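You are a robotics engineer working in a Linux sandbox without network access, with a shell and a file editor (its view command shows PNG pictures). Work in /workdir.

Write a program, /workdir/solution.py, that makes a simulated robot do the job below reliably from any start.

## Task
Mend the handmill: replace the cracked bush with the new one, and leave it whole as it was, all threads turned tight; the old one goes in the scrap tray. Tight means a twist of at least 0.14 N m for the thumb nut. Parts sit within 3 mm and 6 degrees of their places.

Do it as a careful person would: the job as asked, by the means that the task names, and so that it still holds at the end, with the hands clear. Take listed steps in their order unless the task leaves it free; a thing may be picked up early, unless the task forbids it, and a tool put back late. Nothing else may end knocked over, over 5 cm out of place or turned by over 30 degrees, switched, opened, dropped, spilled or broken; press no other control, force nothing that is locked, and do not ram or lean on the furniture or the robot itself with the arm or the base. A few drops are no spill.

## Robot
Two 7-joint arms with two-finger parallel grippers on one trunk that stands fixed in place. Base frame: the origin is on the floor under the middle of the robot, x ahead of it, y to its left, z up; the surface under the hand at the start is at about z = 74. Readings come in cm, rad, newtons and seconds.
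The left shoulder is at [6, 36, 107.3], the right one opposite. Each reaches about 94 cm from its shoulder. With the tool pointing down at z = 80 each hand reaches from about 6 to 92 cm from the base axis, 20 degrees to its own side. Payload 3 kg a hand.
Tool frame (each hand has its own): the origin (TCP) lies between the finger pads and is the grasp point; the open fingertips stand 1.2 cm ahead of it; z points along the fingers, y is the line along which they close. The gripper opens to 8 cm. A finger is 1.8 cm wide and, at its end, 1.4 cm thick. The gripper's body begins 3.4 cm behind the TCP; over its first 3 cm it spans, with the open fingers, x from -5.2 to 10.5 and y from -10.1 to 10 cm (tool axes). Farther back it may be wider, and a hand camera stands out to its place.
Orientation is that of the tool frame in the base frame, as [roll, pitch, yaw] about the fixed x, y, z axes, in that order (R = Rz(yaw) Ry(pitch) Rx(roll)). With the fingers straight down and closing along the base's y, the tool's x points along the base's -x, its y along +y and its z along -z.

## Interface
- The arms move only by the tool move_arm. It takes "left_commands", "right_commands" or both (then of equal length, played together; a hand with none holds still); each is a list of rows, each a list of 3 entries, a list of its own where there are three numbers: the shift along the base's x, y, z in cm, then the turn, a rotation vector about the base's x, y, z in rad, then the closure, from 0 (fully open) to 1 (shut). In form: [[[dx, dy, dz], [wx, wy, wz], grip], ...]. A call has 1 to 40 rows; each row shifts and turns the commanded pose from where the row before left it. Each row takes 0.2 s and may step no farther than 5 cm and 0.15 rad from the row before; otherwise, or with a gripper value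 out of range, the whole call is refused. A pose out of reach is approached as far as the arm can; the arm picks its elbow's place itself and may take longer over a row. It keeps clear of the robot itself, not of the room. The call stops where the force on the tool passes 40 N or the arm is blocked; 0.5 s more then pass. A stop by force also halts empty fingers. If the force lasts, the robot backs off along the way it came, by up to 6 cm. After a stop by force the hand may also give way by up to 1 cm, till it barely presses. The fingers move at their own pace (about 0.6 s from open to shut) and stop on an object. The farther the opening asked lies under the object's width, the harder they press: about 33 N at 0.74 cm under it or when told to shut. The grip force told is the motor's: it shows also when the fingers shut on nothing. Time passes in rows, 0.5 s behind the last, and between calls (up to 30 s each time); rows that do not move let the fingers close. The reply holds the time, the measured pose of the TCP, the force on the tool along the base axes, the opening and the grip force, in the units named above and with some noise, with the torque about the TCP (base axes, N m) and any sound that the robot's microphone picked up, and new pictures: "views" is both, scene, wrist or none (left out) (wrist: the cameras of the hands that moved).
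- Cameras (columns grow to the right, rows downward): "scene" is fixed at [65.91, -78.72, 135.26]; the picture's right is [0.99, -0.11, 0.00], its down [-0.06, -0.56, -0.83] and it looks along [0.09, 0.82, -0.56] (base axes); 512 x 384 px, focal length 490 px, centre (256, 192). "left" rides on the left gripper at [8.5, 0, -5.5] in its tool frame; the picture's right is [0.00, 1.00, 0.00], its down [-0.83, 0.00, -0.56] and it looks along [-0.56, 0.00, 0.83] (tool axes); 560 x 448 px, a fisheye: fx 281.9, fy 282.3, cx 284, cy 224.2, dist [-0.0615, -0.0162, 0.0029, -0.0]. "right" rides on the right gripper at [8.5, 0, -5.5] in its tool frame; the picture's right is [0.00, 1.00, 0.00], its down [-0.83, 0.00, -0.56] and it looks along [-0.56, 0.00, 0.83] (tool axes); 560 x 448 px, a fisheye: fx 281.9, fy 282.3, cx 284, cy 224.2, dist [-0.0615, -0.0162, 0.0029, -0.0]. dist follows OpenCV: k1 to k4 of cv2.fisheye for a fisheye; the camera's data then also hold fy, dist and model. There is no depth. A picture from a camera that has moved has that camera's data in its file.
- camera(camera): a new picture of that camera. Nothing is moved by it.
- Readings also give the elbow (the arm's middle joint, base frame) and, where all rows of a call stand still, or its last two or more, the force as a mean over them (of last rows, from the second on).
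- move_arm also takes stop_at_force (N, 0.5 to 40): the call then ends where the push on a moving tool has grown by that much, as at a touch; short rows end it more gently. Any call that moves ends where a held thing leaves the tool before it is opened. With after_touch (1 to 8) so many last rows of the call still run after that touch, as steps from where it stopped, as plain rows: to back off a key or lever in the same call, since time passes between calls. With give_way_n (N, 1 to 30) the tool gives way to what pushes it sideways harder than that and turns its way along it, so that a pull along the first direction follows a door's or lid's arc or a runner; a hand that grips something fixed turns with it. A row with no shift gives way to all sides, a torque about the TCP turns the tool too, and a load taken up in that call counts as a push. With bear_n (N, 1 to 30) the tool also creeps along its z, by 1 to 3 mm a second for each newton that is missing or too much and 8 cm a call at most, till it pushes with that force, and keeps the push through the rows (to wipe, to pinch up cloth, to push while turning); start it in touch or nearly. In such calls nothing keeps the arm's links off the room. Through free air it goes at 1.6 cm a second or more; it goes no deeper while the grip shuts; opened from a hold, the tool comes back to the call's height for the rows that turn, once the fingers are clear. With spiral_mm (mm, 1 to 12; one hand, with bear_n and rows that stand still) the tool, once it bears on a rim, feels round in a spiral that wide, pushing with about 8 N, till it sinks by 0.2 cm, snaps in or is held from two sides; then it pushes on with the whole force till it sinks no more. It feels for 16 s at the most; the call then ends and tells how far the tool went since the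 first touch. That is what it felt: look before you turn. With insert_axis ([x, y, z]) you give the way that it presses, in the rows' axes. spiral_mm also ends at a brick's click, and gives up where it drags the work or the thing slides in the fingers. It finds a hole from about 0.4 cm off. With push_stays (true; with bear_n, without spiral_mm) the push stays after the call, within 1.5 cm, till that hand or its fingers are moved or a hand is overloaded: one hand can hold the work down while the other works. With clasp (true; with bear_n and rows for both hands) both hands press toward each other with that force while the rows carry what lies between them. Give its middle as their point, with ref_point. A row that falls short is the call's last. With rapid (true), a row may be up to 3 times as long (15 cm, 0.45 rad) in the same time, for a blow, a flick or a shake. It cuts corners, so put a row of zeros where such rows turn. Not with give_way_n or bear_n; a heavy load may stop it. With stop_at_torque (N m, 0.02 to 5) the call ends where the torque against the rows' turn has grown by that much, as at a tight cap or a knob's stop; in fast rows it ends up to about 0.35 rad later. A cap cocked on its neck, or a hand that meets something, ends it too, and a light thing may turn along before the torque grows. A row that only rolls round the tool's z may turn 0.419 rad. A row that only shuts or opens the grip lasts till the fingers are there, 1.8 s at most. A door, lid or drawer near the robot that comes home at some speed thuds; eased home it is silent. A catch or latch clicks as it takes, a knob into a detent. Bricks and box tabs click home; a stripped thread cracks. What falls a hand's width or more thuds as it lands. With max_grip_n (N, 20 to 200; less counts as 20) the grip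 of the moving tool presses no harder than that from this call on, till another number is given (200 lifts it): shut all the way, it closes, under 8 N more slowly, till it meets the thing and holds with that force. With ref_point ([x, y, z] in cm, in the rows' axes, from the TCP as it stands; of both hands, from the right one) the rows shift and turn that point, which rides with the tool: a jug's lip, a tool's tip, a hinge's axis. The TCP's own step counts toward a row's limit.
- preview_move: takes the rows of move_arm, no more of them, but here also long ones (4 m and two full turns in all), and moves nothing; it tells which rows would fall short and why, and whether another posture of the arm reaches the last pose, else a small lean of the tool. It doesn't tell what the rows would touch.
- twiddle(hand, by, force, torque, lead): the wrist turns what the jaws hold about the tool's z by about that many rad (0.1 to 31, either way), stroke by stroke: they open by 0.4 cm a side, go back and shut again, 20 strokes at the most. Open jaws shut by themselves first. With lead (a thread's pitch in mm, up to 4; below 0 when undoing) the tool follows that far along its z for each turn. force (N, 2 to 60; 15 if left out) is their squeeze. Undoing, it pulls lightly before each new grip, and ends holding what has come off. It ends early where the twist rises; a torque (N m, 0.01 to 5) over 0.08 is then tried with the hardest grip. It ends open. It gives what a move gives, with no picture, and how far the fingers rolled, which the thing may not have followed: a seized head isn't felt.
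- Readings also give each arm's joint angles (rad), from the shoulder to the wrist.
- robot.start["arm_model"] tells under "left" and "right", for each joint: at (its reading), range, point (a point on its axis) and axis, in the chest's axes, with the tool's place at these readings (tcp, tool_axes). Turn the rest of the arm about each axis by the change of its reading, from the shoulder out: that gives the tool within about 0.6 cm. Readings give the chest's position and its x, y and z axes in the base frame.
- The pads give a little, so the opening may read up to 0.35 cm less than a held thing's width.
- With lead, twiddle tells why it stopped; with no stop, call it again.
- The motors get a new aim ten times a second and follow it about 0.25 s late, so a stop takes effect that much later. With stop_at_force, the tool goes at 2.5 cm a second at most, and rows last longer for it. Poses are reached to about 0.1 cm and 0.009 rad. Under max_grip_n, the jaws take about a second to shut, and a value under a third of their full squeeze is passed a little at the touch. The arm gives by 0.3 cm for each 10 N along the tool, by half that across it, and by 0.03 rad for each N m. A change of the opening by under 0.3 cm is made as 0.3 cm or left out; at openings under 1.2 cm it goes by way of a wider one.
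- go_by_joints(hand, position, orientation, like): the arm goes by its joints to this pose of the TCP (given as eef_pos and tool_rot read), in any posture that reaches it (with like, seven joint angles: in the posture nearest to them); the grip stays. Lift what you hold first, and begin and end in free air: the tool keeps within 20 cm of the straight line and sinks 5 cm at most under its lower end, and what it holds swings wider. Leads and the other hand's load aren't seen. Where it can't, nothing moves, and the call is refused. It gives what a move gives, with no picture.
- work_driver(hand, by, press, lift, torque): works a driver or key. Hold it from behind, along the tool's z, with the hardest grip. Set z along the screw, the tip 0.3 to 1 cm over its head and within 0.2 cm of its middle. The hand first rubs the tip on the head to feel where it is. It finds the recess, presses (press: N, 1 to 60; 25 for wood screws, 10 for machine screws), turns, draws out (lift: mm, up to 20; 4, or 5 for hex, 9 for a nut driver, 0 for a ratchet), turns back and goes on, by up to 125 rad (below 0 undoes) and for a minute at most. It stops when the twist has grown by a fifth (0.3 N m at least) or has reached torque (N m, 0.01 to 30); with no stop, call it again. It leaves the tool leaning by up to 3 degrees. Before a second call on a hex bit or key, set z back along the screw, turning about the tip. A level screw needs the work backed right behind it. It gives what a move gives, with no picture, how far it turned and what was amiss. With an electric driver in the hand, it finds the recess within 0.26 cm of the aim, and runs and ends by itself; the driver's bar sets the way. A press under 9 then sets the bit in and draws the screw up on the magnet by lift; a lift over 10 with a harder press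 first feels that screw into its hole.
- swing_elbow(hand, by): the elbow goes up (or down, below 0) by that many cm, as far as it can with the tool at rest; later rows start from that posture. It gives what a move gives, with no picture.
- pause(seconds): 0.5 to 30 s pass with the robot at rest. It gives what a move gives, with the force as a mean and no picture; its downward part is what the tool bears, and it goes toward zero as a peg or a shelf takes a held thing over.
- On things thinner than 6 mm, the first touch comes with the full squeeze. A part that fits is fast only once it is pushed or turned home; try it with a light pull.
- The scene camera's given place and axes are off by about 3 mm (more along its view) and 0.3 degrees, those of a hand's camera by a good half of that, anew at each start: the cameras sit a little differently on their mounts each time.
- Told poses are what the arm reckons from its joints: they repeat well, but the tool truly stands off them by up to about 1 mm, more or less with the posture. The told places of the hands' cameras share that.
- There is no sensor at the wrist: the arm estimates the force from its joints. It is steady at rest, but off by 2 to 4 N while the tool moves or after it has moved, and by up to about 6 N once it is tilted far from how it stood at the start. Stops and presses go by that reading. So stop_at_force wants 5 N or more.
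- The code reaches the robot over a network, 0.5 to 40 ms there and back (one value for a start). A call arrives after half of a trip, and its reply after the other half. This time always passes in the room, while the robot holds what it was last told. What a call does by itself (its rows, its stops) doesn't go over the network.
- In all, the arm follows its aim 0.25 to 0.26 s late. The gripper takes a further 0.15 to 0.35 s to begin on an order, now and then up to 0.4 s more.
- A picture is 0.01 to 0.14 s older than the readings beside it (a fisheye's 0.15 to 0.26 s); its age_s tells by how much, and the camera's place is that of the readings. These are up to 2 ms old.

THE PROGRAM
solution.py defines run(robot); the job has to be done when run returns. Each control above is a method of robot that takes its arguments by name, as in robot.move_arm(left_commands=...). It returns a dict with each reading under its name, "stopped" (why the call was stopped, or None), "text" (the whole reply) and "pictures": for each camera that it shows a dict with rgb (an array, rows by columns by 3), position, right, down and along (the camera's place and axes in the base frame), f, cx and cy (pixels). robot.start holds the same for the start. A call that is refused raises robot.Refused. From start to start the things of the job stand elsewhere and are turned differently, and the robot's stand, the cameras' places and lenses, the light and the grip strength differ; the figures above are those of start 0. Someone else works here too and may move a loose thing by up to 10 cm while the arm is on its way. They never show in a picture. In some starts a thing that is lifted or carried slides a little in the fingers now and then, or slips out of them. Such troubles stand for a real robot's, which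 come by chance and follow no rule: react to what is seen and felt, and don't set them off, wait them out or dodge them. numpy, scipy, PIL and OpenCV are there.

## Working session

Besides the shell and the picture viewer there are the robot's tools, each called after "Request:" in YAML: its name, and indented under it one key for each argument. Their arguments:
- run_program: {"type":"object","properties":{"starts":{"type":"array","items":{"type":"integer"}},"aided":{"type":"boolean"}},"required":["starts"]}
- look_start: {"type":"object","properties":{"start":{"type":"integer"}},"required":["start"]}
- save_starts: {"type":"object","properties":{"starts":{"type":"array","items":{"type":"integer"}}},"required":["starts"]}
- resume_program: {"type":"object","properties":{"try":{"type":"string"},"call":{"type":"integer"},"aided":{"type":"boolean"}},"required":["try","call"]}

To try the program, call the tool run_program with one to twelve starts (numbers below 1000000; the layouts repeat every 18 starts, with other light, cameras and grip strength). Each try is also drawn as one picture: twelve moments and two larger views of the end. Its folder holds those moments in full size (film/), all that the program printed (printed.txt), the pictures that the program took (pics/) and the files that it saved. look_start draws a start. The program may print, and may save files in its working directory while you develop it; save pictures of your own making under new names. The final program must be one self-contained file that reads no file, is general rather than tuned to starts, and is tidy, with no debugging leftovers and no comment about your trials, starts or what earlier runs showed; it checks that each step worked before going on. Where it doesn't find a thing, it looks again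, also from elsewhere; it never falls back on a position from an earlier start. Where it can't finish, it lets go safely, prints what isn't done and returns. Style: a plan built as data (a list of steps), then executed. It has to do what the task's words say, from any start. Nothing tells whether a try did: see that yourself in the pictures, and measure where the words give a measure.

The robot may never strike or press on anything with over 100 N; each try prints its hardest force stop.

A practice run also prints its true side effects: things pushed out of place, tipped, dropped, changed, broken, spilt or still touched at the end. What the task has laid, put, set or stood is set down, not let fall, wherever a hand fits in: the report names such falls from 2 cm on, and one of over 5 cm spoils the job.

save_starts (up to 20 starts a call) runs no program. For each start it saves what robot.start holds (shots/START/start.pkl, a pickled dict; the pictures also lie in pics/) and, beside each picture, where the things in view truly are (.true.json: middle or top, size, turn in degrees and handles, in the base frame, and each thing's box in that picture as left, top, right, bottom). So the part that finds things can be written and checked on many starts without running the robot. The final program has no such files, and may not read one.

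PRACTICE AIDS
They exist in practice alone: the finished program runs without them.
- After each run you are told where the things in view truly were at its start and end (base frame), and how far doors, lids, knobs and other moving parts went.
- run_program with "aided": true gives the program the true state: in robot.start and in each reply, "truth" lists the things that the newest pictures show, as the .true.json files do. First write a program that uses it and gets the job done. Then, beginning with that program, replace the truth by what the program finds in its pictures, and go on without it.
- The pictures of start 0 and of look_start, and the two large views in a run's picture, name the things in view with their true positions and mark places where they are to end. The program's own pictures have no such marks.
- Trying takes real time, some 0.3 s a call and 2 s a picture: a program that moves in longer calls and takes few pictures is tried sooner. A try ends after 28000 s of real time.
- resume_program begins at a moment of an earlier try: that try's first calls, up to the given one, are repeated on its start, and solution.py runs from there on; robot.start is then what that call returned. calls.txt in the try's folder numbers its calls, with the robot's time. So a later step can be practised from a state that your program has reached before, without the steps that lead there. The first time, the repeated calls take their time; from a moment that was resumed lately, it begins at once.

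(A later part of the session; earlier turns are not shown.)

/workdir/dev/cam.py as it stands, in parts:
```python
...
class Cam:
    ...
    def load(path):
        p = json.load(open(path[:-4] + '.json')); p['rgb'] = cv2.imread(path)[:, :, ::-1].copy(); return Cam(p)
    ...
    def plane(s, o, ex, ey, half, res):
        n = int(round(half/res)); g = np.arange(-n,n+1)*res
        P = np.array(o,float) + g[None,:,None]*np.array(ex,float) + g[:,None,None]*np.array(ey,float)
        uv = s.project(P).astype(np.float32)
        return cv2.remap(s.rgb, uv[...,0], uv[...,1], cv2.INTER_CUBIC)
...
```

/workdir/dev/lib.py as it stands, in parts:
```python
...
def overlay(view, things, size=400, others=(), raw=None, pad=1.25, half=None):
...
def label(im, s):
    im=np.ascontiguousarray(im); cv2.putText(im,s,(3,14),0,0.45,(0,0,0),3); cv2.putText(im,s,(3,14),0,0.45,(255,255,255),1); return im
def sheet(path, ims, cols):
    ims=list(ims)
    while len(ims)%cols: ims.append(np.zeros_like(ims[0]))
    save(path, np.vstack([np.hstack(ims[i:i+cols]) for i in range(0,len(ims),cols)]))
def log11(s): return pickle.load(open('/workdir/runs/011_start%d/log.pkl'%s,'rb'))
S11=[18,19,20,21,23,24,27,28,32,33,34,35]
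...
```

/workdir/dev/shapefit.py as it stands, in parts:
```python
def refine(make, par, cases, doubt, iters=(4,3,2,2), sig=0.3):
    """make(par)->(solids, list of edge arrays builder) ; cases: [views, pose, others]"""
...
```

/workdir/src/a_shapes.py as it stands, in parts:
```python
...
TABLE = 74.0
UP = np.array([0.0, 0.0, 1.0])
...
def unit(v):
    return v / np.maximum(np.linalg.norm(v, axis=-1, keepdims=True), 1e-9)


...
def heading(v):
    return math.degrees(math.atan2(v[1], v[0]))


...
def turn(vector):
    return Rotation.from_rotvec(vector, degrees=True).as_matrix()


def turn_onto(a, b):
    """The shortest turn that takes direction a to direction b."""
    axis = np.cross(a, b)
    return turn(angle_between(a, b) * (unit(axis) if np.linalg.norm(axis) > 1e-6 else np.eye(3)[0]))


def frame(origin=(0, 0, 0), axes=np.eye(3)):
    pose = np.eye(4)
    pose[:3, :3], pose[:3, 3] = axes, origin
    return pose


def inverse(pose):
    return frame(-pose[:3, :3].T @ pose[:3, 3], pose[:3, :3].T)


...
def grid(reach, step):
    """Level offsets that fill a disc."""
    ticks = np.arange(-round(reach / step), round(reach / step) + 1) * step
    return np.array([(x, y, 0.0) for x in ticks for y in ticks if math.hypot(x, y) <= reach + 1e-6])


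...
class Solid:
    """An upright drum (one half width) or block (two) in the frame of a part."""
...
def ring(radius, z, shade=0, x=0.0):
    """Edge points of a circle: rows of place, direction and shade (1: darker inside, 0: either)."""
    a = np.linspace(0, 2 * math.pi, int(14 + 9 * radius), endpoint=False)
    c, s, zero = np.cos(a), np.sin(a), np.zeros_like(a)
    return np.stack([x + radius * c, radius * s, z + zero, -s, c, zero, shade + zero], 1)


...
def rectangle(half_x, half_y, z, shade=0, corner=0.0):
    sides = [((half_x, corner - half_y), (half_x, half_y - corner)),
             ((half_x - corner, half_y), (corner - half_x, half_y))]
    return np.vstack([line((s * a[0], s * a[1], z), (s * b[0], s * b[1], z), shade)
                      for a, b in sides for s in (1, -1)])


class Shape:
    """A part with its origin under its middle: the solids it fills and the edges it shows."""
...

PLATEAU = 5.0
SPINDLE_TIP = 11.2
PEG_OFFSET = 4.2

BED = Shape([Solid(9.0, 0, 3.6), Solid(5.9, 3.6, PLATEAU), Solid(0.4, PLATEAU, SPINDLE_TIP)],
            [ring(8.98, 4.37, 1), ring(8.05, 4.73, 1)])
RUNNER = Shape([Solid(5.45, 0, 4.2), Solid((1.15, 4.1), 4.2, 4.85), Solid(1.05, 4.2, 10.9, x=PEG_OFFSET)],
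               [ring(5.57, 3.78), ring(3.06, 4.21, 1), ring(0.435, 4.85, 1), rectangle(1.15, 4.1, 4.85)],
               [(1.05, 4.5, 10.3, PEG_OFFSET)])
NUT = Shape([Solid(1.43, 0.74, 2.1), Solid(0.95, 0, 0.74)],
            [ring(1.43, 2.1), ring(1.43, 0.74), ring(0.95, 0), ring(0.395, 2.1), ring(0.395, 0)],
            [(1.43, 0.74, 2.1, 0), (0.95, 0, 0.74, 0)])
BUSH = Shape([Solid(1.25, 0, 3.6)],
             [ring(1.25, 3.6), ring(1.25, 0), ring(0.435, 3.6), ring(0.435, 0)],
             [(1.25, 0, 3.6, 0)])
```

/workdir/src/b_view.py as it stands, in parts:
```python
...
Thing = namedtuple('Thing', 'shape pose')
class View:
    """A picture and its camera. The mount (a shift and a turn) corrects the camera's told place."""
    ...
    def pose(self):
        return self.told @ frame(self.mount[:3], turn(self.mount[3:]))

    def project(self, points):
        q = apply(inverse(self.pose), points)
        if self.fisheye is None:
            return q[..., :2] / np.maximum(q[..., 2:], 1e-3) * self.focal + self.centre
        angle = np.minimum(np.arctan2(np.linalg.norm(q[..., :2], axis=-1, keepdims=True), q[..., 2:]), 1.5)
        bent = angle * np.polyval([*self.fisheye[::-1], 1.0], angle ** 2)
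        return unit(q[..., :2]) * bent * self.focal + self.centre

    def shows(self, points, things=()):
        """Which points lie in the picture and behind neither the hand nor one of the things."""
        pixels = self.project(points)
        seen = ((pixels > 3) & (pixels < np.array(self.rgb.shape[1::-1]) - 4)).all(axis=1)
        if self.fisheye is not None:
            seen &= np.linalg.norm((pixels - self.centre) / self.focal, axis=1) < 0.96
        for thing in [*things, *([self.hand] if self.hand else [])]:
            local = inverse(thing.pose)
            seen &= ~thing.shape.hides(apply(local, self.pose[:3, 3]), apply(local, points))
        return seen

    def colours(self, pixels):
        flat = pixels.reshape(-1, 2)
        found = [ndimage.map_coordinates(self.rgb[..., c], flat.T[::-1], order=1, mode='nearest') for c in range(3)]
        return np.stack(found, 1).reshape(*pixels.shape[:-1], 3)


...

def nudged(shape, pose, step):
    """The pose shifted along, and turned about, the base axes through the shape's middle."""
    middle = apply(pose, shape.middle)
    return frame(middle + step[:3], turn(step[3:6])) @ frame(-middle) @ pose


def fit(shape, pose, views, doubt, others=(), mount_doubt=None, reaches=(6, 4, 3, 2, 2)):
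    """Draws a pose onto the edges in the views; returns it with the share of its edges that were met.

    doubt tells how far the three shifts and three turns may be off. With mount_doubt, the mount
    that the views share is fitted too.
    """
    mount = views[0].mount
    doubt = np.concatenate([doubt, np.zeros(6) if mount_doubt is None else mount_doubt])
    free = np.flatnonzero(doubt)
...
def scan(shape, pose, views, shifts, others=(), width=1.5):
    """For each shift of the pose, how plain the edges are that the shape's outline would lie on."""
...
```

View /workdir/tmp/s1.png

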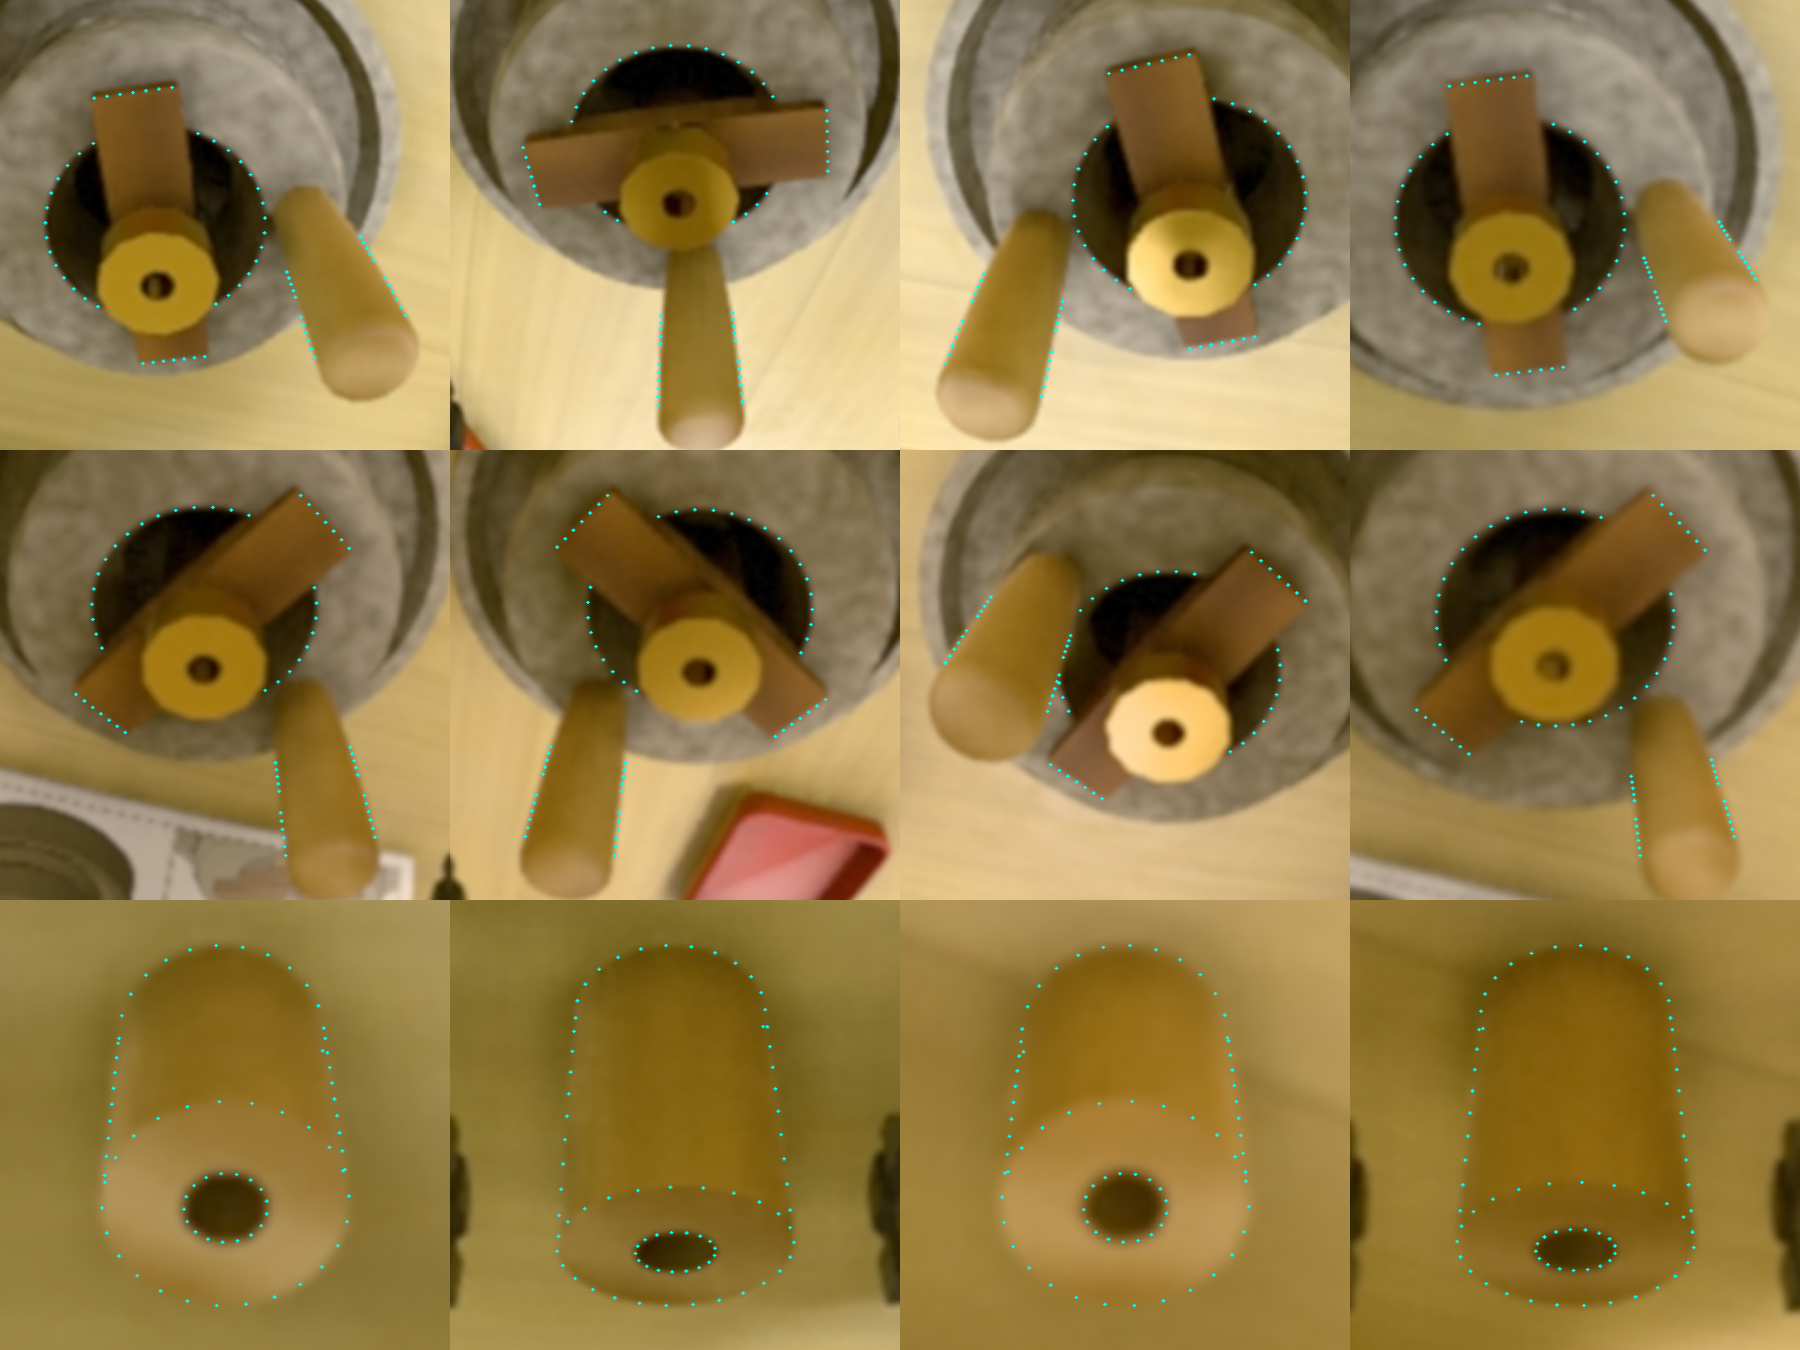

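```bash
cd /workdir; python3 - <<'E'
s=open('src/a_shapes.py').read()
s=s[:s.index('PLATEAU = 5.0')]+'''PLATEAU = 5.0
SPINDLE_TIP = 11.2
PEG_OFFSET = 4.2
TRAY_FLOOR = 0.4

BED = Shape([Solid(9.0, 0, 3.6), Solid(5.9, 3.6, PLATEAU), Solid(0.4, PLATEAU, SPINDLE_TIP)],
            [ring(8.98, 4.37, 1), ring(8.05, 4.73, 1)])
RUNNER = Shape([Solid(5.45, 0, 4.2), Solid((1.12, 4.17), 4.2, 4.8), Solid(1.05, 4.2, 10.9, x=PEG_OFFSET)],
               [ring(5.57, 3.78), ring(3.06, 4.21, 1), ring(0.435, 4.8), rectangle(1.12, 4.17, 4.8)],
               [(1.05, 4.6, 10.2, PEG_OFFSET)])
NUT = Shape([Solid(1.43, 0.74, 2.1), Solid(0.95, 0, 0.74)],
            [ring(1.43, 2.1), ring(1.43, 0.74), ring(0.95, 0), ring(0.395, 2.1), ring(0.395, 0)],
            [(1.43, 0.74, 2.1, 0), (0.95, 0, 0.74, 0)])
BUSH = Shape([Solid(1.243, 0, 3.6)],
             [ring(1.243, 3.6), ring(1.243, 0), ring(0.42, 3.6), ring(0.42, 0)],
             [(1.243, 0, 3.6, 0)])
TRAY = Shape([Solid((5.7, 4.2), 0, TRAY_FLOOR)], [rectangle(6.0, 4.5, 2.2, corner=0.8)])


def hand_shape(gap, whole=True):
    """The gripper in its tool frame; if not whole, only what its own camera can see of it."""
    solids = [Solid((1.9, 10.3), -10.0, -3.4)]
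    for side in (1, -1):
        solids += [Solid((0.9, 0.7), -0.8, 1.2, y=side * (gap / 2 + 0.7)),
                   Solid((1.1, 1.2), -3.4, -0.6, y=side * (gap / 2 + 1.4))]
    if whole:
        solids += [Solid((1.7, 1.6), -10.0, -4.7, x=-3.6), Solid((4.6, 2.4), -11.0, -5.0, x=6.4),
                   Solid(6.5, -28.0, -10.0)]
    return Shape(solids)
'''
open('src/a_shapes.py','w').write(s)
s=open('src/b_view.py').read()
old=s[s.index('def nudged'):s.index('def fit(')]
s=s.replace(old,'''def nudged(shape, pose, step):
    """The pose shifted along, and turned about, its own axes through the shape's middle."""
    return pose @ frame(shape.middle + step[:3], turn(step[3:6])) @ frame(-shape.middle)


''')
s=s.replace('''    def shows(self''','''    def on_level(self, pixels, height):
        """Where the rays through these pixels meet a level plane."""
        flat = (np.asarray(pixels, float) - self.centre) / self.focal
        if self.fisheye is not None:
            angle = bent = np.linalg.norm(flat, axis=-1, keepdims=True)
            for _ in range(12):
                angle = np.minimum(bent / np.polyval([*self.fisheye[::-1], 1.0], angle ** 2), 1.5)
            flat = unit(flat) * np.tan(angle)
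        rays = np.concatenate([flat, np.ones_like(flat[..., :1])], -1) @ self.pose[:3, :3].T
        return self.pose[:3, 3] + rays * (height - self.pose[2, 3]) / np.minimum(rays[..., 2:], -0.05)

    def shows(self''')
open('src/b_view.py','w').write(s)
E
cat >> dev/lib.py <<'E'
def mkview(e, m=None):
    return View(e['pic'], m, Thing(hand_shape(e['gap'], False), frame(e['pos'], e['rot'])))
def tpose(T, name):
    t=T[name]; c=np.array(t['centre'],float); c[2]=t['foot_top_z'][0]
    return frame(c, turn(UP*t['yaw']))
E
cat > tmp/t6.py <<'E'
exec(open('/workdir/dev/lib.py').read()); exec(open('dev/shapefit.py').read())
cal=pickle.load(open('tmp/cal.pkl','rb'))
ims=[]
L=log11(24)
for e in [L[1],L[-3]]:
    v=mkview(e,cal[24][0]); g=np.stack(np.meshgrid(np.arange(560),np.arange(448)),-1).reshape(-1,2)
    flat=v.on_level(g,60); ok=v.shows(flat).reshape(448,560); im=v.rgb.copy(); im[~ok]=im[~ok]*0.6+[0,0,100]; ims.append(im)
cases=[]
for s in S11:
    L=log11(s); m,p=cal[s]; T=L[0]['truth']; th=[Thing(BED,p),Thing(RUNNER,frame(5*UP)@p)]
    cases.append([[mkview(L[0])]+[mkview(e,m) for e in L[1:6]][:0],tpose(L[1]['truth'],'scrap tray'),th])
    cases.append([[mkview(e,m) for e in L[1:6]],tpose(L[1]['truth'],'scrap tray'),th])
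def make(p): return Shape(TRAY.solids,[rectangle(p[0],p[1],p[2],corner=0.9)])
par=refine(make,[6.01,4.51,2.2],cases,[.3,.3,0,0,0,2],iters=(3,2,2))
ims.append(cv2.resize(np.vstack([np.hstack([overlay(c[0][0],[Thing(make(par),c[1])],224,c[2]) for c in cases[k:k+3]]) for k in (0,3)]),(560,448)))
sheet('tmp/s1.png',ims,3)
# in-hand accuracy
rng=np.random.default_rng(0)
for s in S11:
    L=log11(s); m,p=cal[s]; E={e['tag']:e for e in L}
    if s in(20,28) or E['bush7']['hand']!='right': continue
    b,q=fit(BUSH,tpose(E['bush7']['truth'],'new bush'),[mkview(E['bush7'],m)],[.3,.3,0,0,0,0])
    H=inverse(frame(E['held0']['pos'],E['held0']['rot']))@b; out='%d pre %s'%(s,H[:3,3])
    H[1,3]=0; H[:3,:3]=turn_onto(-UP,H[:3,2])@np.diag([-1,1,-1.])
    for t in ['held0','held1','held2']:
        e=E[t]; tool=frame(e['pos'],e['rot']); v=mkview(e,m)
        g,q=fit(BUSH,tool@H@frame([.15,0,-.15]),[v],[.4,.1,.6,1,4,0]); h=inverse(tool)@g
        out+=' | %s p%.1f q%.2f'%(h[:3,3],math.degrees(h[0,2]-H[0,2]),q)
    print(out)
E
python3 tmp/t6.py
```

```text
Traceback (most recent call last):
  File "/workdir/tmp/t6.py", line 11, in <module>
    cases.append([[mkview(L[0])]+[mkview(e,m) for e in L[1:6]][:0],tpose(L[1]['truth'],'scrap tray'),th])
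                                                                   ~~~~~^^^^^^^^^^^^^^^^^^^^^^^^^^^^
  File "<string>", line 29, in tpose
KeyError: 'scrap tray'
```

View /workdir/tmp/s1.png

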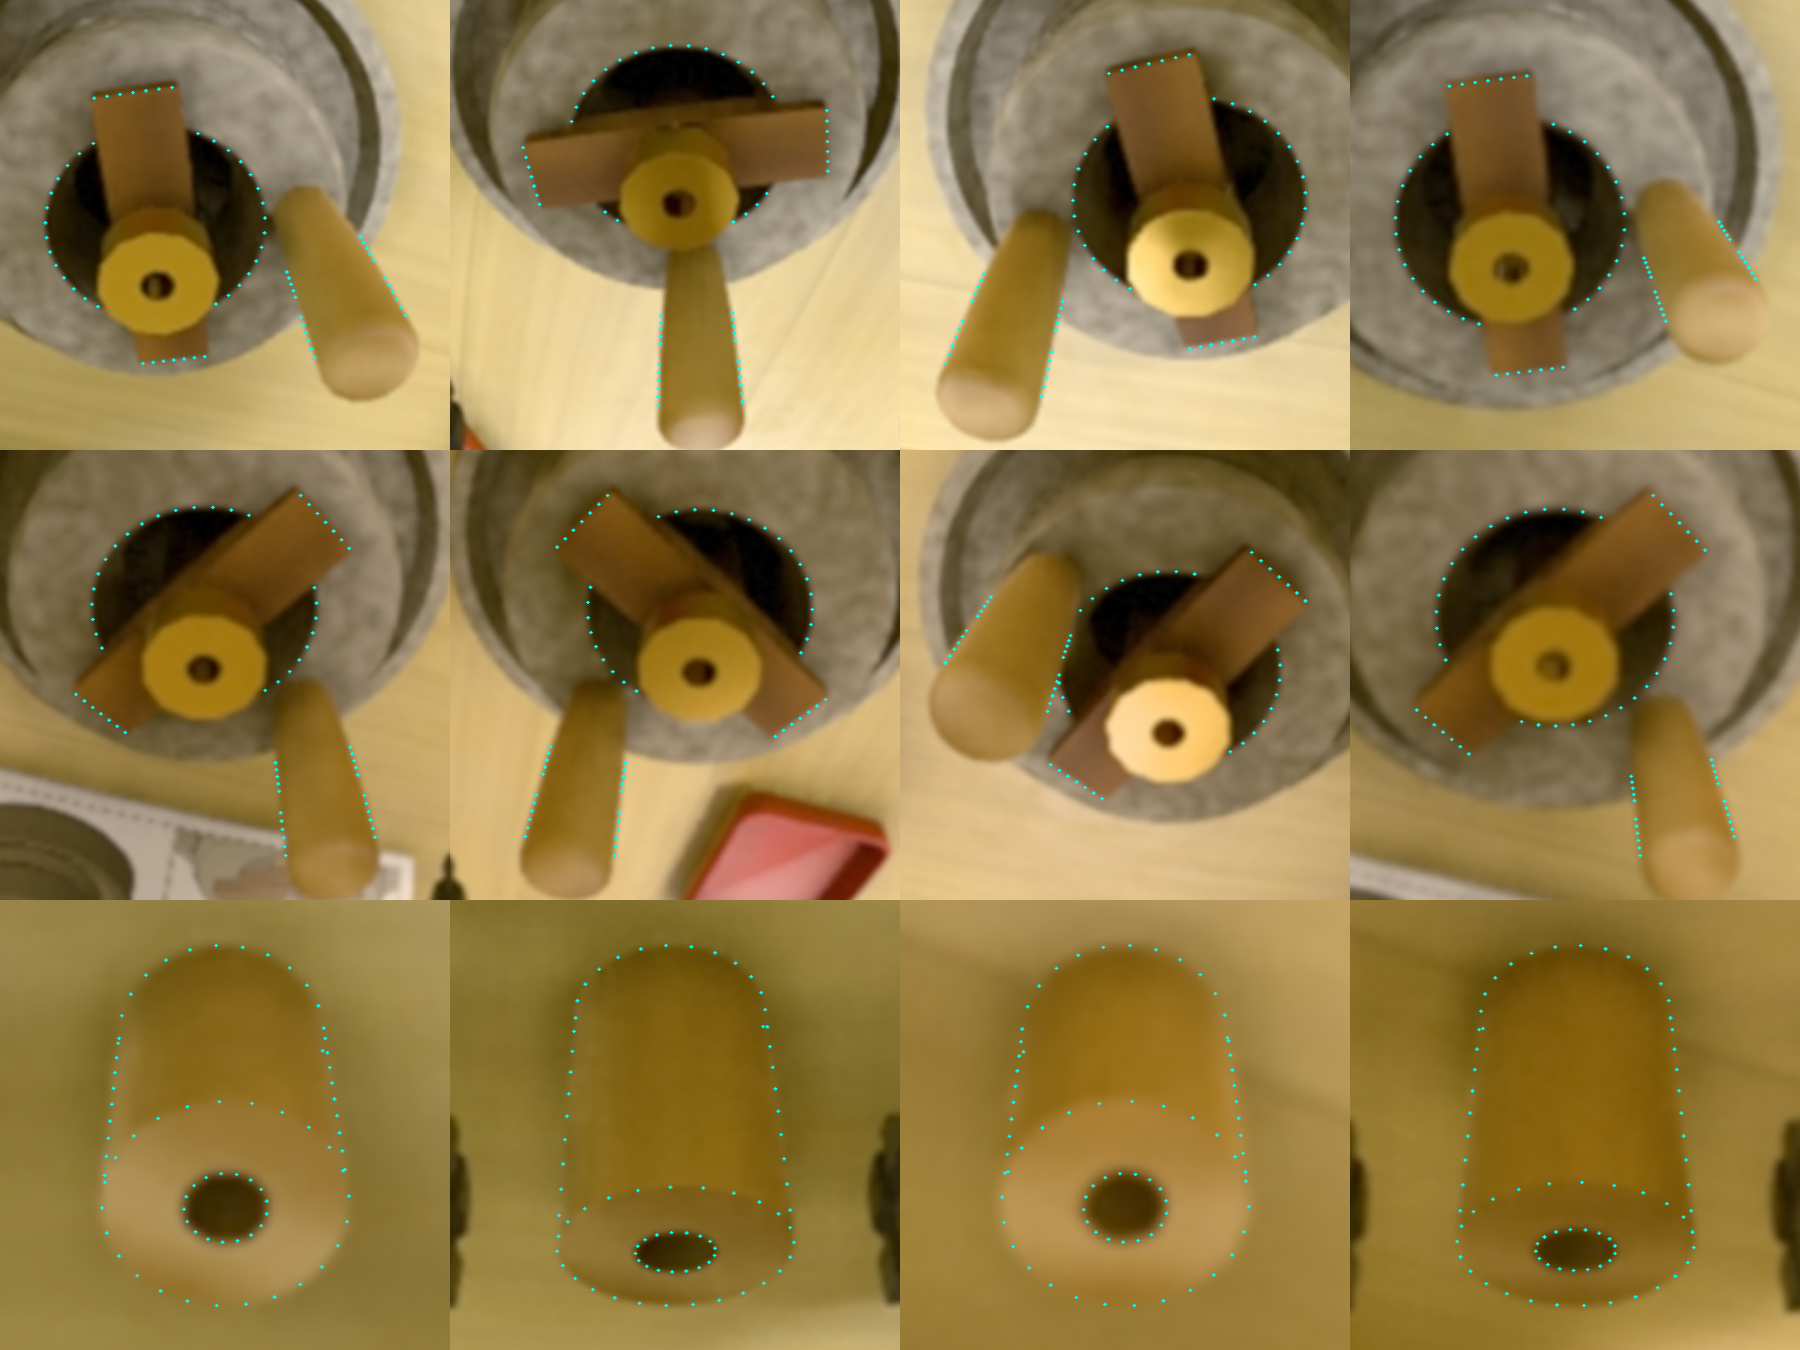

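```bash
cd /workdir; python3 - <<'E'
exec(open('/workdir/dev/lib.py').read())
for s in S11:
    L=log11(s); print(s,[k for k in L[1]['truth']], [k for k in L[-1]['truth'] if k not in L[1]['truth']])
E
sed -i "s/T=L\[0\]\['truth'\]; th=/T=L[-1]['truth']\n    if 'scrap tray' not in T: continue\n    th=/; s/tpose(L\[1\]\['truth'\],'scrap tray')/tpose(T,'scrap tray')/" tmp/t6.py; python3 tmp/t6.py
```

```text
18 ['bed stone', 'new bush', 'runner stone', 'thumb nut', 'cracked bush'] ['leaflet', 'scrap tray']
19 ['bed stone', 'new bush', 'runner stone', 'thumb nut', 'cracked bush', 'scrap tray'] ['leaflet']
20 ['bed stone', 'new bush', 'runner stone', 'thumb nut', 'cracked bush', 'scrap tray'] ['leaflet']
21 ['bed stone', 'new bush', 'runner stone', 'thumb nut', 'cracked bush'] ['scrap tray', 'leaflet']
23 ['bed stone', 'new bush', 'runner stone', 'thumb nut', 'cracked bush', 'scrap tray'] ['leaflet']
24 ['bed stone', 'new bush', 'runner stone', 'thumb nut', 'cracked bush', 'scrap tray'] ['leaflet']
27 ['bed stone', 'new bush', 'runner stone', 'thumb nut', 'cracked bush', 'scrap tray'] ['leaflet']
28 ['bed stone', 'new bush', 'runner stone', 'thumb nut', 'cracked bush', 'scrap tray'] ['leaflet']
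32 ['bed stone', 'new bush', 'runner stone', 'thumb nut', 'cracked bush', 'scrap tray'] ['leaflet']
33 ['bed stone', 'new bush', 'runner stone', 'thumb nut', 'cracked bush', 'scrap tray'] ['leaflet']
34 ['bed stone', 'new bush', 'runner stone', 'thumb nut', 'cracked bush', 'scrap tray'] ['leaflet']
35 ['bed stone', 'new bush', 'runner stone', 'thumb nut', 'cracked bush', 'scrap tray'] ['leaflet']
[5.961, 4.486, 2.164] q 0.67
[5.947, 4.474, 2.151] q 0.7
[5.942, 4.459, 2.138] q 0.71
18 pre [-0.1   0.07  3.45] | [-0.06  0.03  3.42] p-0.1 q0.83 | [-0.07  0.02  3.43] p-0.1 q0.86 | [-0.11  0.07  3.43] p-0.2 q0.89
19 pre [-0.1   0.12  3.54] | [-0.11  0.03  3.51] p-0.1 q0.76 | [-0.1  -0.05  3.54] p-0.3 q0.89 | [-0.09  0.01  3.5 ] p-0.4 q0.92
21 pre [-0.09  0.13  3.52] | [-0.08 -0.01  3.49] p-0.9 q0.81 | [-0.07 -0.04  3.51] p-0.9 q0.88 | [-0.09 -0.03  3.5 ] p-1.0 q0.79
24 pre [ 0.07 -0.15  3.47] | [0.1  0.   3.44] p-0.3 q0.83 | [ 0.05 -0.01  3.47] p-0.2 q0.91 | [0.08 0.01 3.44] p-0.2 q0.92
27 pre [0.1  0.05 3.5 ] | [0.14 0.04 3.5 ] p-0.3 q0.69 | [0.19 0.01 3.47] p-0.6 q0.90 | [ 0.16 -0.01  3.5 ] p-0.8 q0.83
32 pre [0.02 0.12 3.43] | [0.02 0.01 3.43] p0.1 q0.82 | [-0.12  0.07  3.52] p2.7 q0.82 | [-0.07  0.07  3.48] p2.9 q0.90
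33 pre [-0.08  0.04  3.54] | [-0.07  0.02  3.53] p-0.2 q0.79 | [-0.1   0.03  3.55] p-0.1 q0.92 | [-0.09  0.02  3.56] p-0.2 q0.90
34 pre [ 1.35 -0.03  3.29] | [ 1.16 -0.02  3.48] p0.3 q0.53 | [1.14 0.01 3.53] p0.5 q0.54 | [ 1.25 -0.01  3.45] p-0.1 q0.38
35 pre [-0.02  0.08  3.45] | [-0.01  0.03  3.45] p-0.2 q0.79 | [-0.06  0.05  3.51] p0.0 q0.85 | [-0.08  0.06  3.51] p-0.2 q0.92
```

View /workdir/tmp/s1.png

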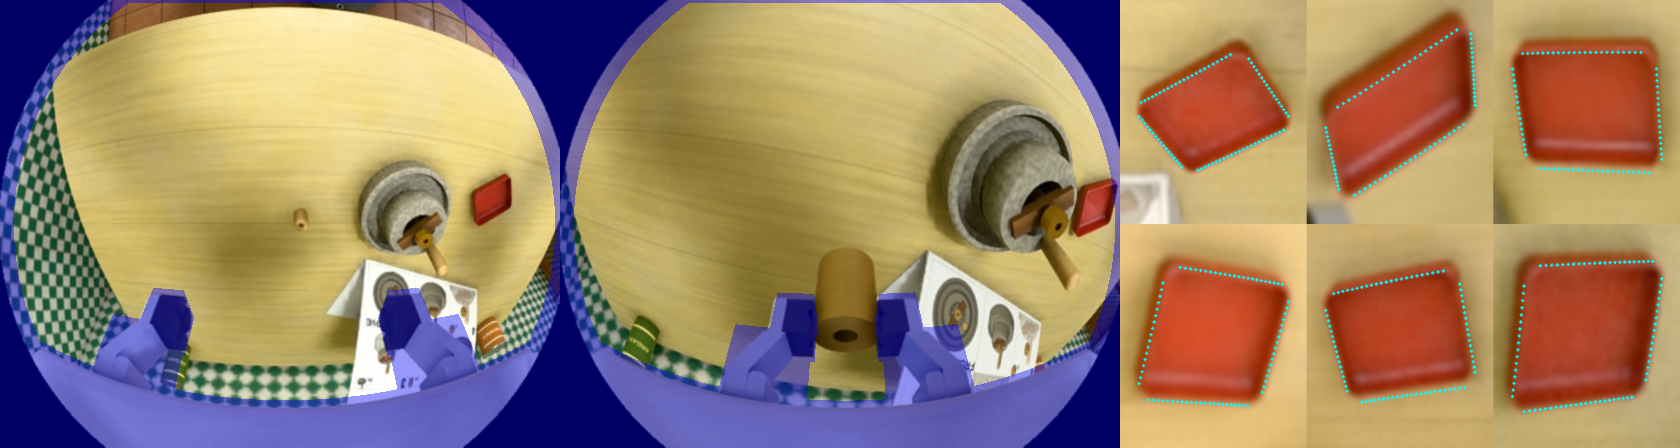

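```bash
cd /workdir; cat runs/011_start34/printed.txt | cut -c1-230 | grep -v "^mill"; python3 - <<'E'
exec(open('/workdir/dev/lib.py').read())
for s in (34,32,23):
  for e in log11(s)[6:]: t=e['truth']['new bush']; print(s,e['tag'],e['pos'],t['centre'],t['yaw'],t['tilt'],t['size'],e['gap'])
E
```

```text
bush [ 91.6 -25.6  77.4] right 24
b22 t 24.9 pos [91.57, -25.69, 99.58] err [-0.03, -0.09, 0.18] [-0.001, -0.0, 0.007] F [2.5, -0.2, -0.5] T [0.03, 0.25, -0.03] gap 4.79 gf 0.1 
       new bush [91.6, -25.6, 75.8] yaw -179.0 tilt 0 [74.0, 77.6]
b7 t 27.3 pos [91.6, -25.65, 84.61] err [0.0, -0.05, 0.21] [-0.001, -0.0, 0.007] F [2.7, -0.4, -1.0] T [-0.06, 0.18, 0.07] gap 4.79 gf 0.1 
       new bush [91.6, -25.6, 75.8] yaw -179.0 tilt 0 [74.0, 77.6]
b2 t 29.9 pos [91.61, -25.66, 79.6] err [0.01, -0.06, 0.2] [-0.001, -0.0, 0.007] F [2.0, 0.0, 0.3] T [-0.11, 0.18, -0.03] gap 4.79 gf 0.0 
b0 t 32.1 pos [91.63, -25.67, 77.55] err [0.03, -0.07, 0.15] [-0.001, -0.0, 0.007] F [0.8, 0.3, 1.1] T [-0.15, 0.11, 0.09] gap 4.79 gf 0.2 
       new bush [91.6, -25.6, 75.8] yaw -179.0 tilt 0 [74.0, 77.6]
held t 34.6 pos [91.63, -25.65, 77.55] err [0.03, -0.05, 0.15] [-0.001, -0.0, -0.001] F [0.7, 0.4, 0.6] T [-0.12, 0.03, 0.07] gap 2.41 gf 35.2 
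held t 37.1 pos [91.56, -25.67, 95.55] err [-0.04, -0.07, 0.15] [-0.001, -0.0, -0.001] F [2.2, 0.3, 0.3] T [-0.1, 0.23, -0.15] gap 2.41 gf 34.8 
       new bush [91.6, -25.6, 93.8] yaw -180.0 tilt 0 [92.0, 95.6]
held t 40.9 pos [60.04, -0.05, 95.54] err [0.03, -0.05, -0.01] [0.0, 0.0, -0.0] F [-0.5, -0.6, -0.9] T [-0.14, 0.04, -0.02] gap 0.0 gf 25.4 
       new bush [49.3, 14.0, 75.2] yaw -165.0 tilt 90 [73.5, 76.8]
held t 46.4 pos [91.58, -25.67, 77.57] err [-0.02, -0.07, 0.07] [0.0, 0.0, -0.0] F [1.4, -1.8, 1.0] T [0.08, 0.1, 0.1] gap 0.0 gf 25.5 
       new bush [49.3, 14.0, 75.2] yaw -165.0 tilt 90 [73.5, 76.8]
34 bush22 [ 91.57 -25.69  99.58] [91.6, -25.6, 75.8] -179.0 0 [2.5, 2.5, 3.6] 4.79
34 bush7 [ 91.6  -25.65  84.61] [91.6, -25.6, 75.8] -179.0 0 [2.5, 2.5, 3.6] 4.79
34 bush0 [ 91.63 -25.67  77.55] [91.6, -25.6, 75.8] -179.0 0 [2.5, 2.5, 3.6] 4.79
34 held0 [ 91.63 -25.65  77.55] [91.6, -25.6, 75.8] -180.0 0 [2.5, 2.5, 3.6] 2.41
34 held1 [ 91.56 -25.67  95.55] [91.6, -25.6, 93.8] -180.0 0 [2.5, 2.5, 3.6] 2.41
34 held2 [60.04 -0.05 95.54] [49.3, 14.0, 75.2] -165.0 90 [2.5, 2.5, 3.6] 0.0
34 held3 [ 91.58 -25.67  77.57] [49.3, 14.0, 75.2] -165.0 90 [2.5, 2.5, 3.6] 0.0
32 bush22 [ 85.79 -30.11  99.43] [85.8, -30.1, 75.8] 127.0 0 [2.5, 2.5, 3.6] 4.81
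32 bush7 [ 85.79 -30.09  84.46] [85.8, -30.1, 75.8] 127.0 0 [2.5, 2.5, 3.6] 4.81
32 bush0 [ 85.8  -30.14  77.43] [85.8, -30.1, 75.8] 127.0 0 [2.5, 2.5, 3.6] 4.81
32 held0 [ 85.8  -30.14  77.43] [85.8, -30.2, 75.8] 126.0 1 [2.5, 2.5, 3.6] 2.38
32 held1 [ 85.81 -30.07  95.46] [85.9, -30.1, 93.8] 116.0 3 [2.5, 2.5, 3.6] 2.27
32 held2 [59.99 -0.03 95.47] [60.0, -0.1, 93.8] 116.0 3 [2.5, 2.5, 3.6] 2.27
32 held3 [ 85.76 -30.11  80.83] [85.1, -30.1, 75.2] 96.0 90 [2.5, 2.5, 3.6] 0.0
23 bush22 [80.75  4.87 99.4 ] [80.7, 4.8, 75.8] 137.0 0 [2.5, 2.5, 3.6] 4.81
23 bush7 [80.7   4.88 84.44] [80.7, 4.8, 75.8] 137.0 0 [2.5, 2.5, 3.6] 4.81
23 bush0 [80.78  4.87 77.46] [80.7, 4.8, 75.8] 137.0 0 [2.5, 2.5, 3.6] 4.81
23 held0 [80.78  4.87 77.46] [80.8, 4.9, 75.8] 136.0 1 [2.5, 2.5, 3.6] 2.28
23 held1 [80.73  4.87 95.42] [80.8, 4.9, 92.7] 135.0 2 [2.5, 2.5, 3.6] 2.23
23 held2 [60.05  0.1  95.47] [60.1, 0.2, 92.7] 135.0 2 [2.5, 2.5, 3.6] 2.23
23 held3 [80.92  4.89 78.31] [80.9, 4.9, 75.8] 135.0 0 [2.5, 2.5, 3.6] 2.23
```

```bash
cd /workdir; sed -i 's/rectangle(6.0, 4.5, 2.2, corner=0.8)/rectangle(5.95, 4.46, 2.15, corner=0.8)/' src/a_shapes.py
cat > src/c_find.py <<'E'


# ---------------------------------------------------------------- finding things by colour

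CELL = 0.5
CELLS = np.stack(np.meshgrid(np.arange(20, 130, CELL), np.arange(-75, 75, CELL), [TABLE], indexing='ij'), -1)[:, :, 0]


def cell_of(point):
    index = np.round((np.asarray(point)[..., :2] - CELLS[0, 0, :2]) / CELL).astype(int)
    return tuple(np.moveaxis(np.clip(index, 0, np.array(CELLS.shape[:2]) - 1), -1, 0))


def disc(radius):
    return cv2.getStructuringElement(cv2.MORPH_ELLIPSE, (2 * int(radius / CELL) + 1,) * 2)


def largest(mask):
    labels, count = ndimage.label(mask)
    return labels == 1 + np.argmax(np.bincount(labels.ravel())[1:]) if count else mask


def peaks(values, least, apart, most):
    top = (values == ndimage.maximum_filter(values, int(apart / CELL))) & (values > least)
    return sorted(map(tuple, np.argwhere(top)), key=lambda cell: -values[cell])[:most]


def tones(colours):
    """Brightness, redness and yellowness, as logarithms."""
    red, green, blue = np.moveaxis(np.log(colours + 8.0), -1, 0)
    return np.stack([red, red - green, green - blue], -1)


class Plan:
    """A view laid out on a level plane, its tones taken against those of the table."""

    def __init__(self, view, height, things=()):
        self.points = CELLS + height * UP
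        flat = self.points.reshape(-1, 3)
        self.seen = view.shows(flat).reshape(CELLS.shape[:2])
        self.open = view.shows(flat, things).reshape(CELLS.shape[:2])
        self.open = cv2.erode(self.open.astype(np.uint8), disc(1.0)) > 0
        found = tones(view.colours(view.project(self.points)))
        middle = self.seen & (np.abs(CELLS[..., 0] - 65) < 25) & (np.abs(CELLS[..., 1]) < 40)
        self.table_tone = np.median(found[middle if middle.any() else self.seen], axis=0)
        self.bright, self.red, self.yellow = np.moveaxis(found - self.table_tone, -1, 0)
        smooth = [ndimage.gaussian_filter(t, 1.0) for t in (self.bright, self.red, self.yellow)]
        self.bare = self.seen & (smooth[0] > -1.0) & (np.abs(smooth[1]) < 0.07) & (smooth[2] > -0.25)


def table_top(plans):
    """The cells within the outline of the table."""
    bare = largest(cv2.morphologyEx(np.any([p.bare for p in plans], axis=0).astype(np.uint8), cv2.MORPH_OPEN, disc(1.5)))
    hull = cv2.convexHull(np.argwhere(bare)[:, ::-1].astype(np.int32))
    return cv2.fillConvexPoly(np.zeros(bare.shape, np.uint8), hull, 1) > 0


def clutter(plans, table):
    """The cells under and behind large things that are no part of the job."""
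    bare = np.any([largest(cv2.morphologyEx(p.bare.astype(np.uint8), cv2.MORPH_OPEN, disc(1.5))) for p in plans], axis=0)
    covered = np.any([p.open for p in plans], axis=0) & ~bare & table
    return cv2.morphologyEx(covered.astype(np.uint8), cv2.MORPH_OPEN, disc(2.5)) > 0


def dark_rounds(plan, allowed):
    """Places of discs as wide as the bed stone that are darker than the table around them."""
    inner, outer = (cv2.filter2D(plan.bright, -1, disc(r).astype(float)) for r in (8.5, 13.0))
    sizes = disc(8.5).sum(), disc(13.0).sum()
    darker = (outer - inner) / (sizes[1] - sizes[0]) - inner / sizes[0]
    return [CELLS[cell] for cell in peaks(darker * (allowed & plan.seen), 0.15, 15, 4)]


def red_patch(plan, allowed):
    """The pose of the largest red patch, or None."""
    patch = largest(plan.seen & allowed & (plan.red > 0.4))
    if patch.sum() * CELL ** 2 < 40:
        return None
    corners = cv2.boxPoints(cv2.minAreaRect(CELLS[patch][:, :2].astype(np.float32)))
    long_side = max(corners[1] - corners[0], corners[2] - corners[1], key=np.linalg.norm)
    return frame([*corners.mean(axis=0), TABLE], turn(heading(long_side) * UP))


def warm_spots(plan, allowed):
    """Small spots of wood or brass, which are redder than table and stone: (strength, place)."""
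    usable = plan.open & allowed
    red = np.where(usable, np.clip(plan.red, -0.03, 0.3), 0.0)
    around = cv2.medianBlur((red * 500 + 100).astype(np.uint8), 27) / 500 - 0.2
    spots = ndimage.gaussian_filter(np.where(usable, red - around, 0.0), 1.5)
    return [(spots[cell], plan.points[cell]) for cell in peaks(spots, 0.025, 5, 8)]
E
cat > tmp/t7.py <<'E'
exec(open('/workdir/dev/lib.py').read())
import time
ims=[]
for s in S11:
    t0=time.time()
    L=log11(s); T=L[-1]['truth']|L[1]['truth']; vs=[mkview(e) for e in L[:2]]
    table=table_top([Plan(v,0) for v in vs]); inner=cv2.erode(table.astype(np.uint8),disc(3))>0
    res=[]
    for v in vs:
        for c in dark_rounds(Plan(v,4.0),inner):
            sh=grid(5,0.4); sc=scan(BED,frame(c),vs,sh,width=1.2); p,q=fit(BED,frame(c+sh[sc.argmax()]),vs,[.5,.5,0,0,0,0],reaches=(3,2,2)); res.append((q,sc.max(),p))
    res.sort(key=lambda r:-r[0]); bed=res[0][2]
    out='%d bed err %s q %s'%(s,(bed[:2,3]-T['bed stone']['centre'][:2]),[(round(r[0],2),int(np.linalg.norm(r[2][:3,3]-bed[:3,3]))) for r in res])
    sc=[scan(RUNNER,bed@frame(5*UP,turn(a*UP)),vs,np.zeros((1,3)),width=1.2)[0] for a in range(0,360,6)]
    run=bed@frame(5*UP,turn(6*np.argmax(sc)*UP)); out+=' yaw %d/%d'%(6*np.argmax(sc),T['runner stone']['yaw'])
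    tr=[red_patch(Plan(v,1.5),inner) for v in vs]; tr=[fit(TRAY,t,vs,[1,1,0,0,0,8],[Thing(RUNNER,run)],reaches=(5,3,2)) for t in tr if t is not None]; tray,q=max(tr,key=lambda t:t[1])
    out+=' tray %s q%.2f'%(tray[:2,3]-T['scrap tray']['centre'][:2],q)
    COVER=Shape([Solid((6,4.5),0,2.2)])
    things=[Thing(BED,bed),Thing(RUNNER,run),Thing(NUT,frame(9.9*UP)@bed),Thing(COVER,tray)]
    P0=[Plan(v,0,things) for v in vs]; cl=clutter(P0,table)
    for v in vs:
        pl=Plan(v,1.8,things); ok=inner&~(cv2.dilate(clutter([pl],table).astype(np.uint8),disc(2))>0)
        out+='\n      '+str([(round(float(a),3),round(float(np.linalg.norm(p[:2]-T['new bush']['centre'][:2])),1)) for a,p in warm_spots(pl,ok)])
    print(out,'%.1fs'%(time.time()-t0))
    im=vs[1].colours(vs[1].project(CELLS)); im[~table]*=0.4; im[cl]=im[cl]*0.5+[0,0,120]; ims.append(label(cv2.resize(im[::-1,::-1].astype(np.uint8),None,fx=1.5,fy=1.5),str(s)))
cal=pickle.load(open('tmp/cal.pkl','rb')); E={e['tag']:e for e in log11(34)}; m=cal[34][0]
b,q=fit(BUSH,tpose(E['bush7']['truth'],'new bush'),[mkview(E['bush7'],m)],[.3,.3,0,0,0,0]); print(q)
for t in ['bush7','bush0','held0']: ims.append(cv2.copyMakeBorder(overlay(mkview(E[t],m),[Thing(BUSH,b)],330,pad=1.6),0,0,0,120,0))
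sheet('tmp/s1.png',ims,4)
E
python3 tmp/t7.py
```

```text
18 bed err [0.12 0.11] q [(0.47, 0), (0.41, 1), (0.33, 66), (0.32, 73), (0.31, 65), (0.26, 29), (0.22, 25), (0.05, 41)] yaw 114/114 tray [-0.02 -0.04] q0.70
      [(0.157, 1.2), (0.029, 7.5)]
      [(0.208, 92.1), (0.152, 48.7), (0.145, 45.7), (0.137, 0.9), (0.136, 89.3), (0.027, 7.2)] 3.5s
19 bed err [-0.4  -0.21] q [(0.42, 0), (0.42, 0), (0.36, 72), (0.25, 53), (0.24, 27), (0.22, 52), (0.2, 63), (0.18, 60)] yaw 60/62 tray [ 0.06 -0.05] q0.66
      [(0.161, 68.0), (0.121, 0.4), (0.098, 66.7)]
      [(0.158, 72.5), (0.106, 0.3), (0.089, 88.9), (0.089, 67.9), (0.074, 80.7), (0.052, 66.6), (0.025, 22.5)] 3.3s
20 bed err [-0.28 -0.13] q [(0.55, 0), (0.55, 0), (0.31, 83), (0.28, 70), (0.26, 66), (0.24, 40), (0.21, 63), (0.17, 70)] yaw 30/32 tray [-0.35 -0.06] q0.72
      [(0.139, 1.0), (0.031, 12.1), (0.029, 14.9), (0.027, 44.7), (0.027, 17.8), (0.025, 61.2), (0.025, 55.2)]
      [(0.131, 63.3), (0.113, 66.1), (0.093, 64.6), (0.091, 59.8), (0.09, 1.0), (0.052, 66.9), (0.036, 24.2), (0.033, 9.2)] 3.4s
21 bed err [-0.04  0.01] q [(0.44, 0), (0.38, 76), (0.31, 71), (0.31, 64), (0.22, 65), (0.22, 63), (0.21, 56), (0.16, 62)] yaw 114/113 tray [-0.51 -0.21] q0.60
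      [(0.16, 91.9), (0.129, 0.8), (0.096, 92.8), (0.037, 75.7), (0.032, 75.2)]
      [(0.131, 0.2), (0.054, 92.2), (0.043, 41.7), (0.037, 46.7), (0.035, 49.6), (0.026, 92.3)] 3.3s
23 bed err [0.12 0.28] q [(0.45, 0), (0.45, 0), (0.44, 77), (0.39, 74), (0.28, 49), (0.23, 44), (0.21, 43), (0.17, 40)] yaw 54/54 tray [0.08 0.14] q0.64
      [(0.281, 69.7), (0.229, 76.4), (0.125, 0.3), (0.08, 68.3), (0.032, 23.1), (0.026, 27.6)]
      [(0.16, 1.1), (0.125, 21.1), (0.098, 12.3), (0.043, 68.6)] 3.2s
24 bed err [ 0.01 -0.41] q [(0.46, 0), (0.46, 0), (0.35, 70), (0.32, 79), (0.3, 68), (0.25, 62), (0.23, 73), (0.13, 59)] yaw 42/43 tray [-0.36 -0.24] q0.56
      [(0.282, 87.1), (0.249, 81.9), (0.144, 0.8)]
      [(0.095, 0.8), (0.072, 35.6), (0.038, 86.1), (0.037, 34.3), (0.029, 37.6)] 3.0s
27 bed err [-0.25  0.05] q [(0.49, 0), (0.49, 0), (0.42, 82), (0.29, 68), (0.25, 26), (0.21, 28), (0.2, 43), (0.19, 55)] yaw 36/39 tray [-0.62  0.23] q0.61
      [(0.162, 0.5), (0.03, 87.2)]
      [(0.239, 93.7), (0.19, 87.1), (0.171, 83.7), (0.117, 86.8), (0.109, 0.9), (0.054, 38.1), (0.034, 7.8), (0.03, 11.0)] 3.3s
28 bed err [22.93 77.19] q [(0.41, 0), (0.38, 4), (0.36, 46), (0.25, 105), (0.24, 48), (0.23, 51), (0.17, 115), (0.06, 27)] yaw 264/31 tray [ 0.23 -0.21] q0.72
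      [(0.143, 15.3), (0.137, 0.6)]
      [(0.169, 0.6), (0.115, 7.8), (0.035, 22.5)] 3.5s
32 bed err [ 15.42 -67.56] q [(0.39, 0), (0.38, 9), (0.36, 11), (0.33, 30), (0.33, 37), (0.22, 98), (0.22, 118), (0.22, 48)] yaw 156/74 tray [-0.18 -0.26] q0.78
      [(0.141, 0.9), (0.07, 13.0), (0.032, 93.7), (0.03, 31.7), (0.026, 81.0)]
      [(0.159, 92.7), (0.146, 1.0), (0.13, 33.3), (0.11, 93.1), (0.038, 45.9)] 3.8s
33 bed err [-0.48 -0.04] q [(0.41, 0), (0.33, 62), (0.31, 64), (0.31, 62), (0.29, 27), (0.25, 55), (0.23, 52), (0.2, 65)] yaw 30/27 tray [-0.69  0.07] q0.59
      [(0.164, 0.9), (0.057, 48.7)]
      [(0.278, 79.1), (0.186, 76.2), (0.101, 71.7), (0.087, 0.4), (0.066, 23.2), (0.036, 74.2)] 4.1s
34 bed err [-0.24 -0.29] q [(0.44, 0), (0.37, 77), (0.34, 74), (0.34, 77), (0.33, 77), (0.33, 70), (0.27, 64), (0.27, 60)] yaw 78/76 tray [-0.19 -0.38] q0.77
      [(0.099, 1.0), (0.036, 90.1)]
      [(0.165, 88.1), (0.114, 0.7), (0.104, 89.3), (0.03, 88.4)] 3.5s
35 bed err [-0.29 -0.05] q [(0.49, 0), (0.49, 0), (0.33, 85), (0.29, 67), (0.27, 75), (0.25, 59), (0.23, 28), (0.21, 78)] yaw 66/66 tray [-0.15  0.03] q0.62
      [(0.134, 0.7), (0.05, 28.4), (0.026, 30.1), (0.025, 30.1)]
      [(0.144, 104.3), (0.127, 97.7), (0.119, 93.4), (0.097, 0.7), (0.075, 91.3), (0.047, 89.3), (0.042, 43.2), (0.04, 29.7)] 3.2s
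0.7734828185169854
```

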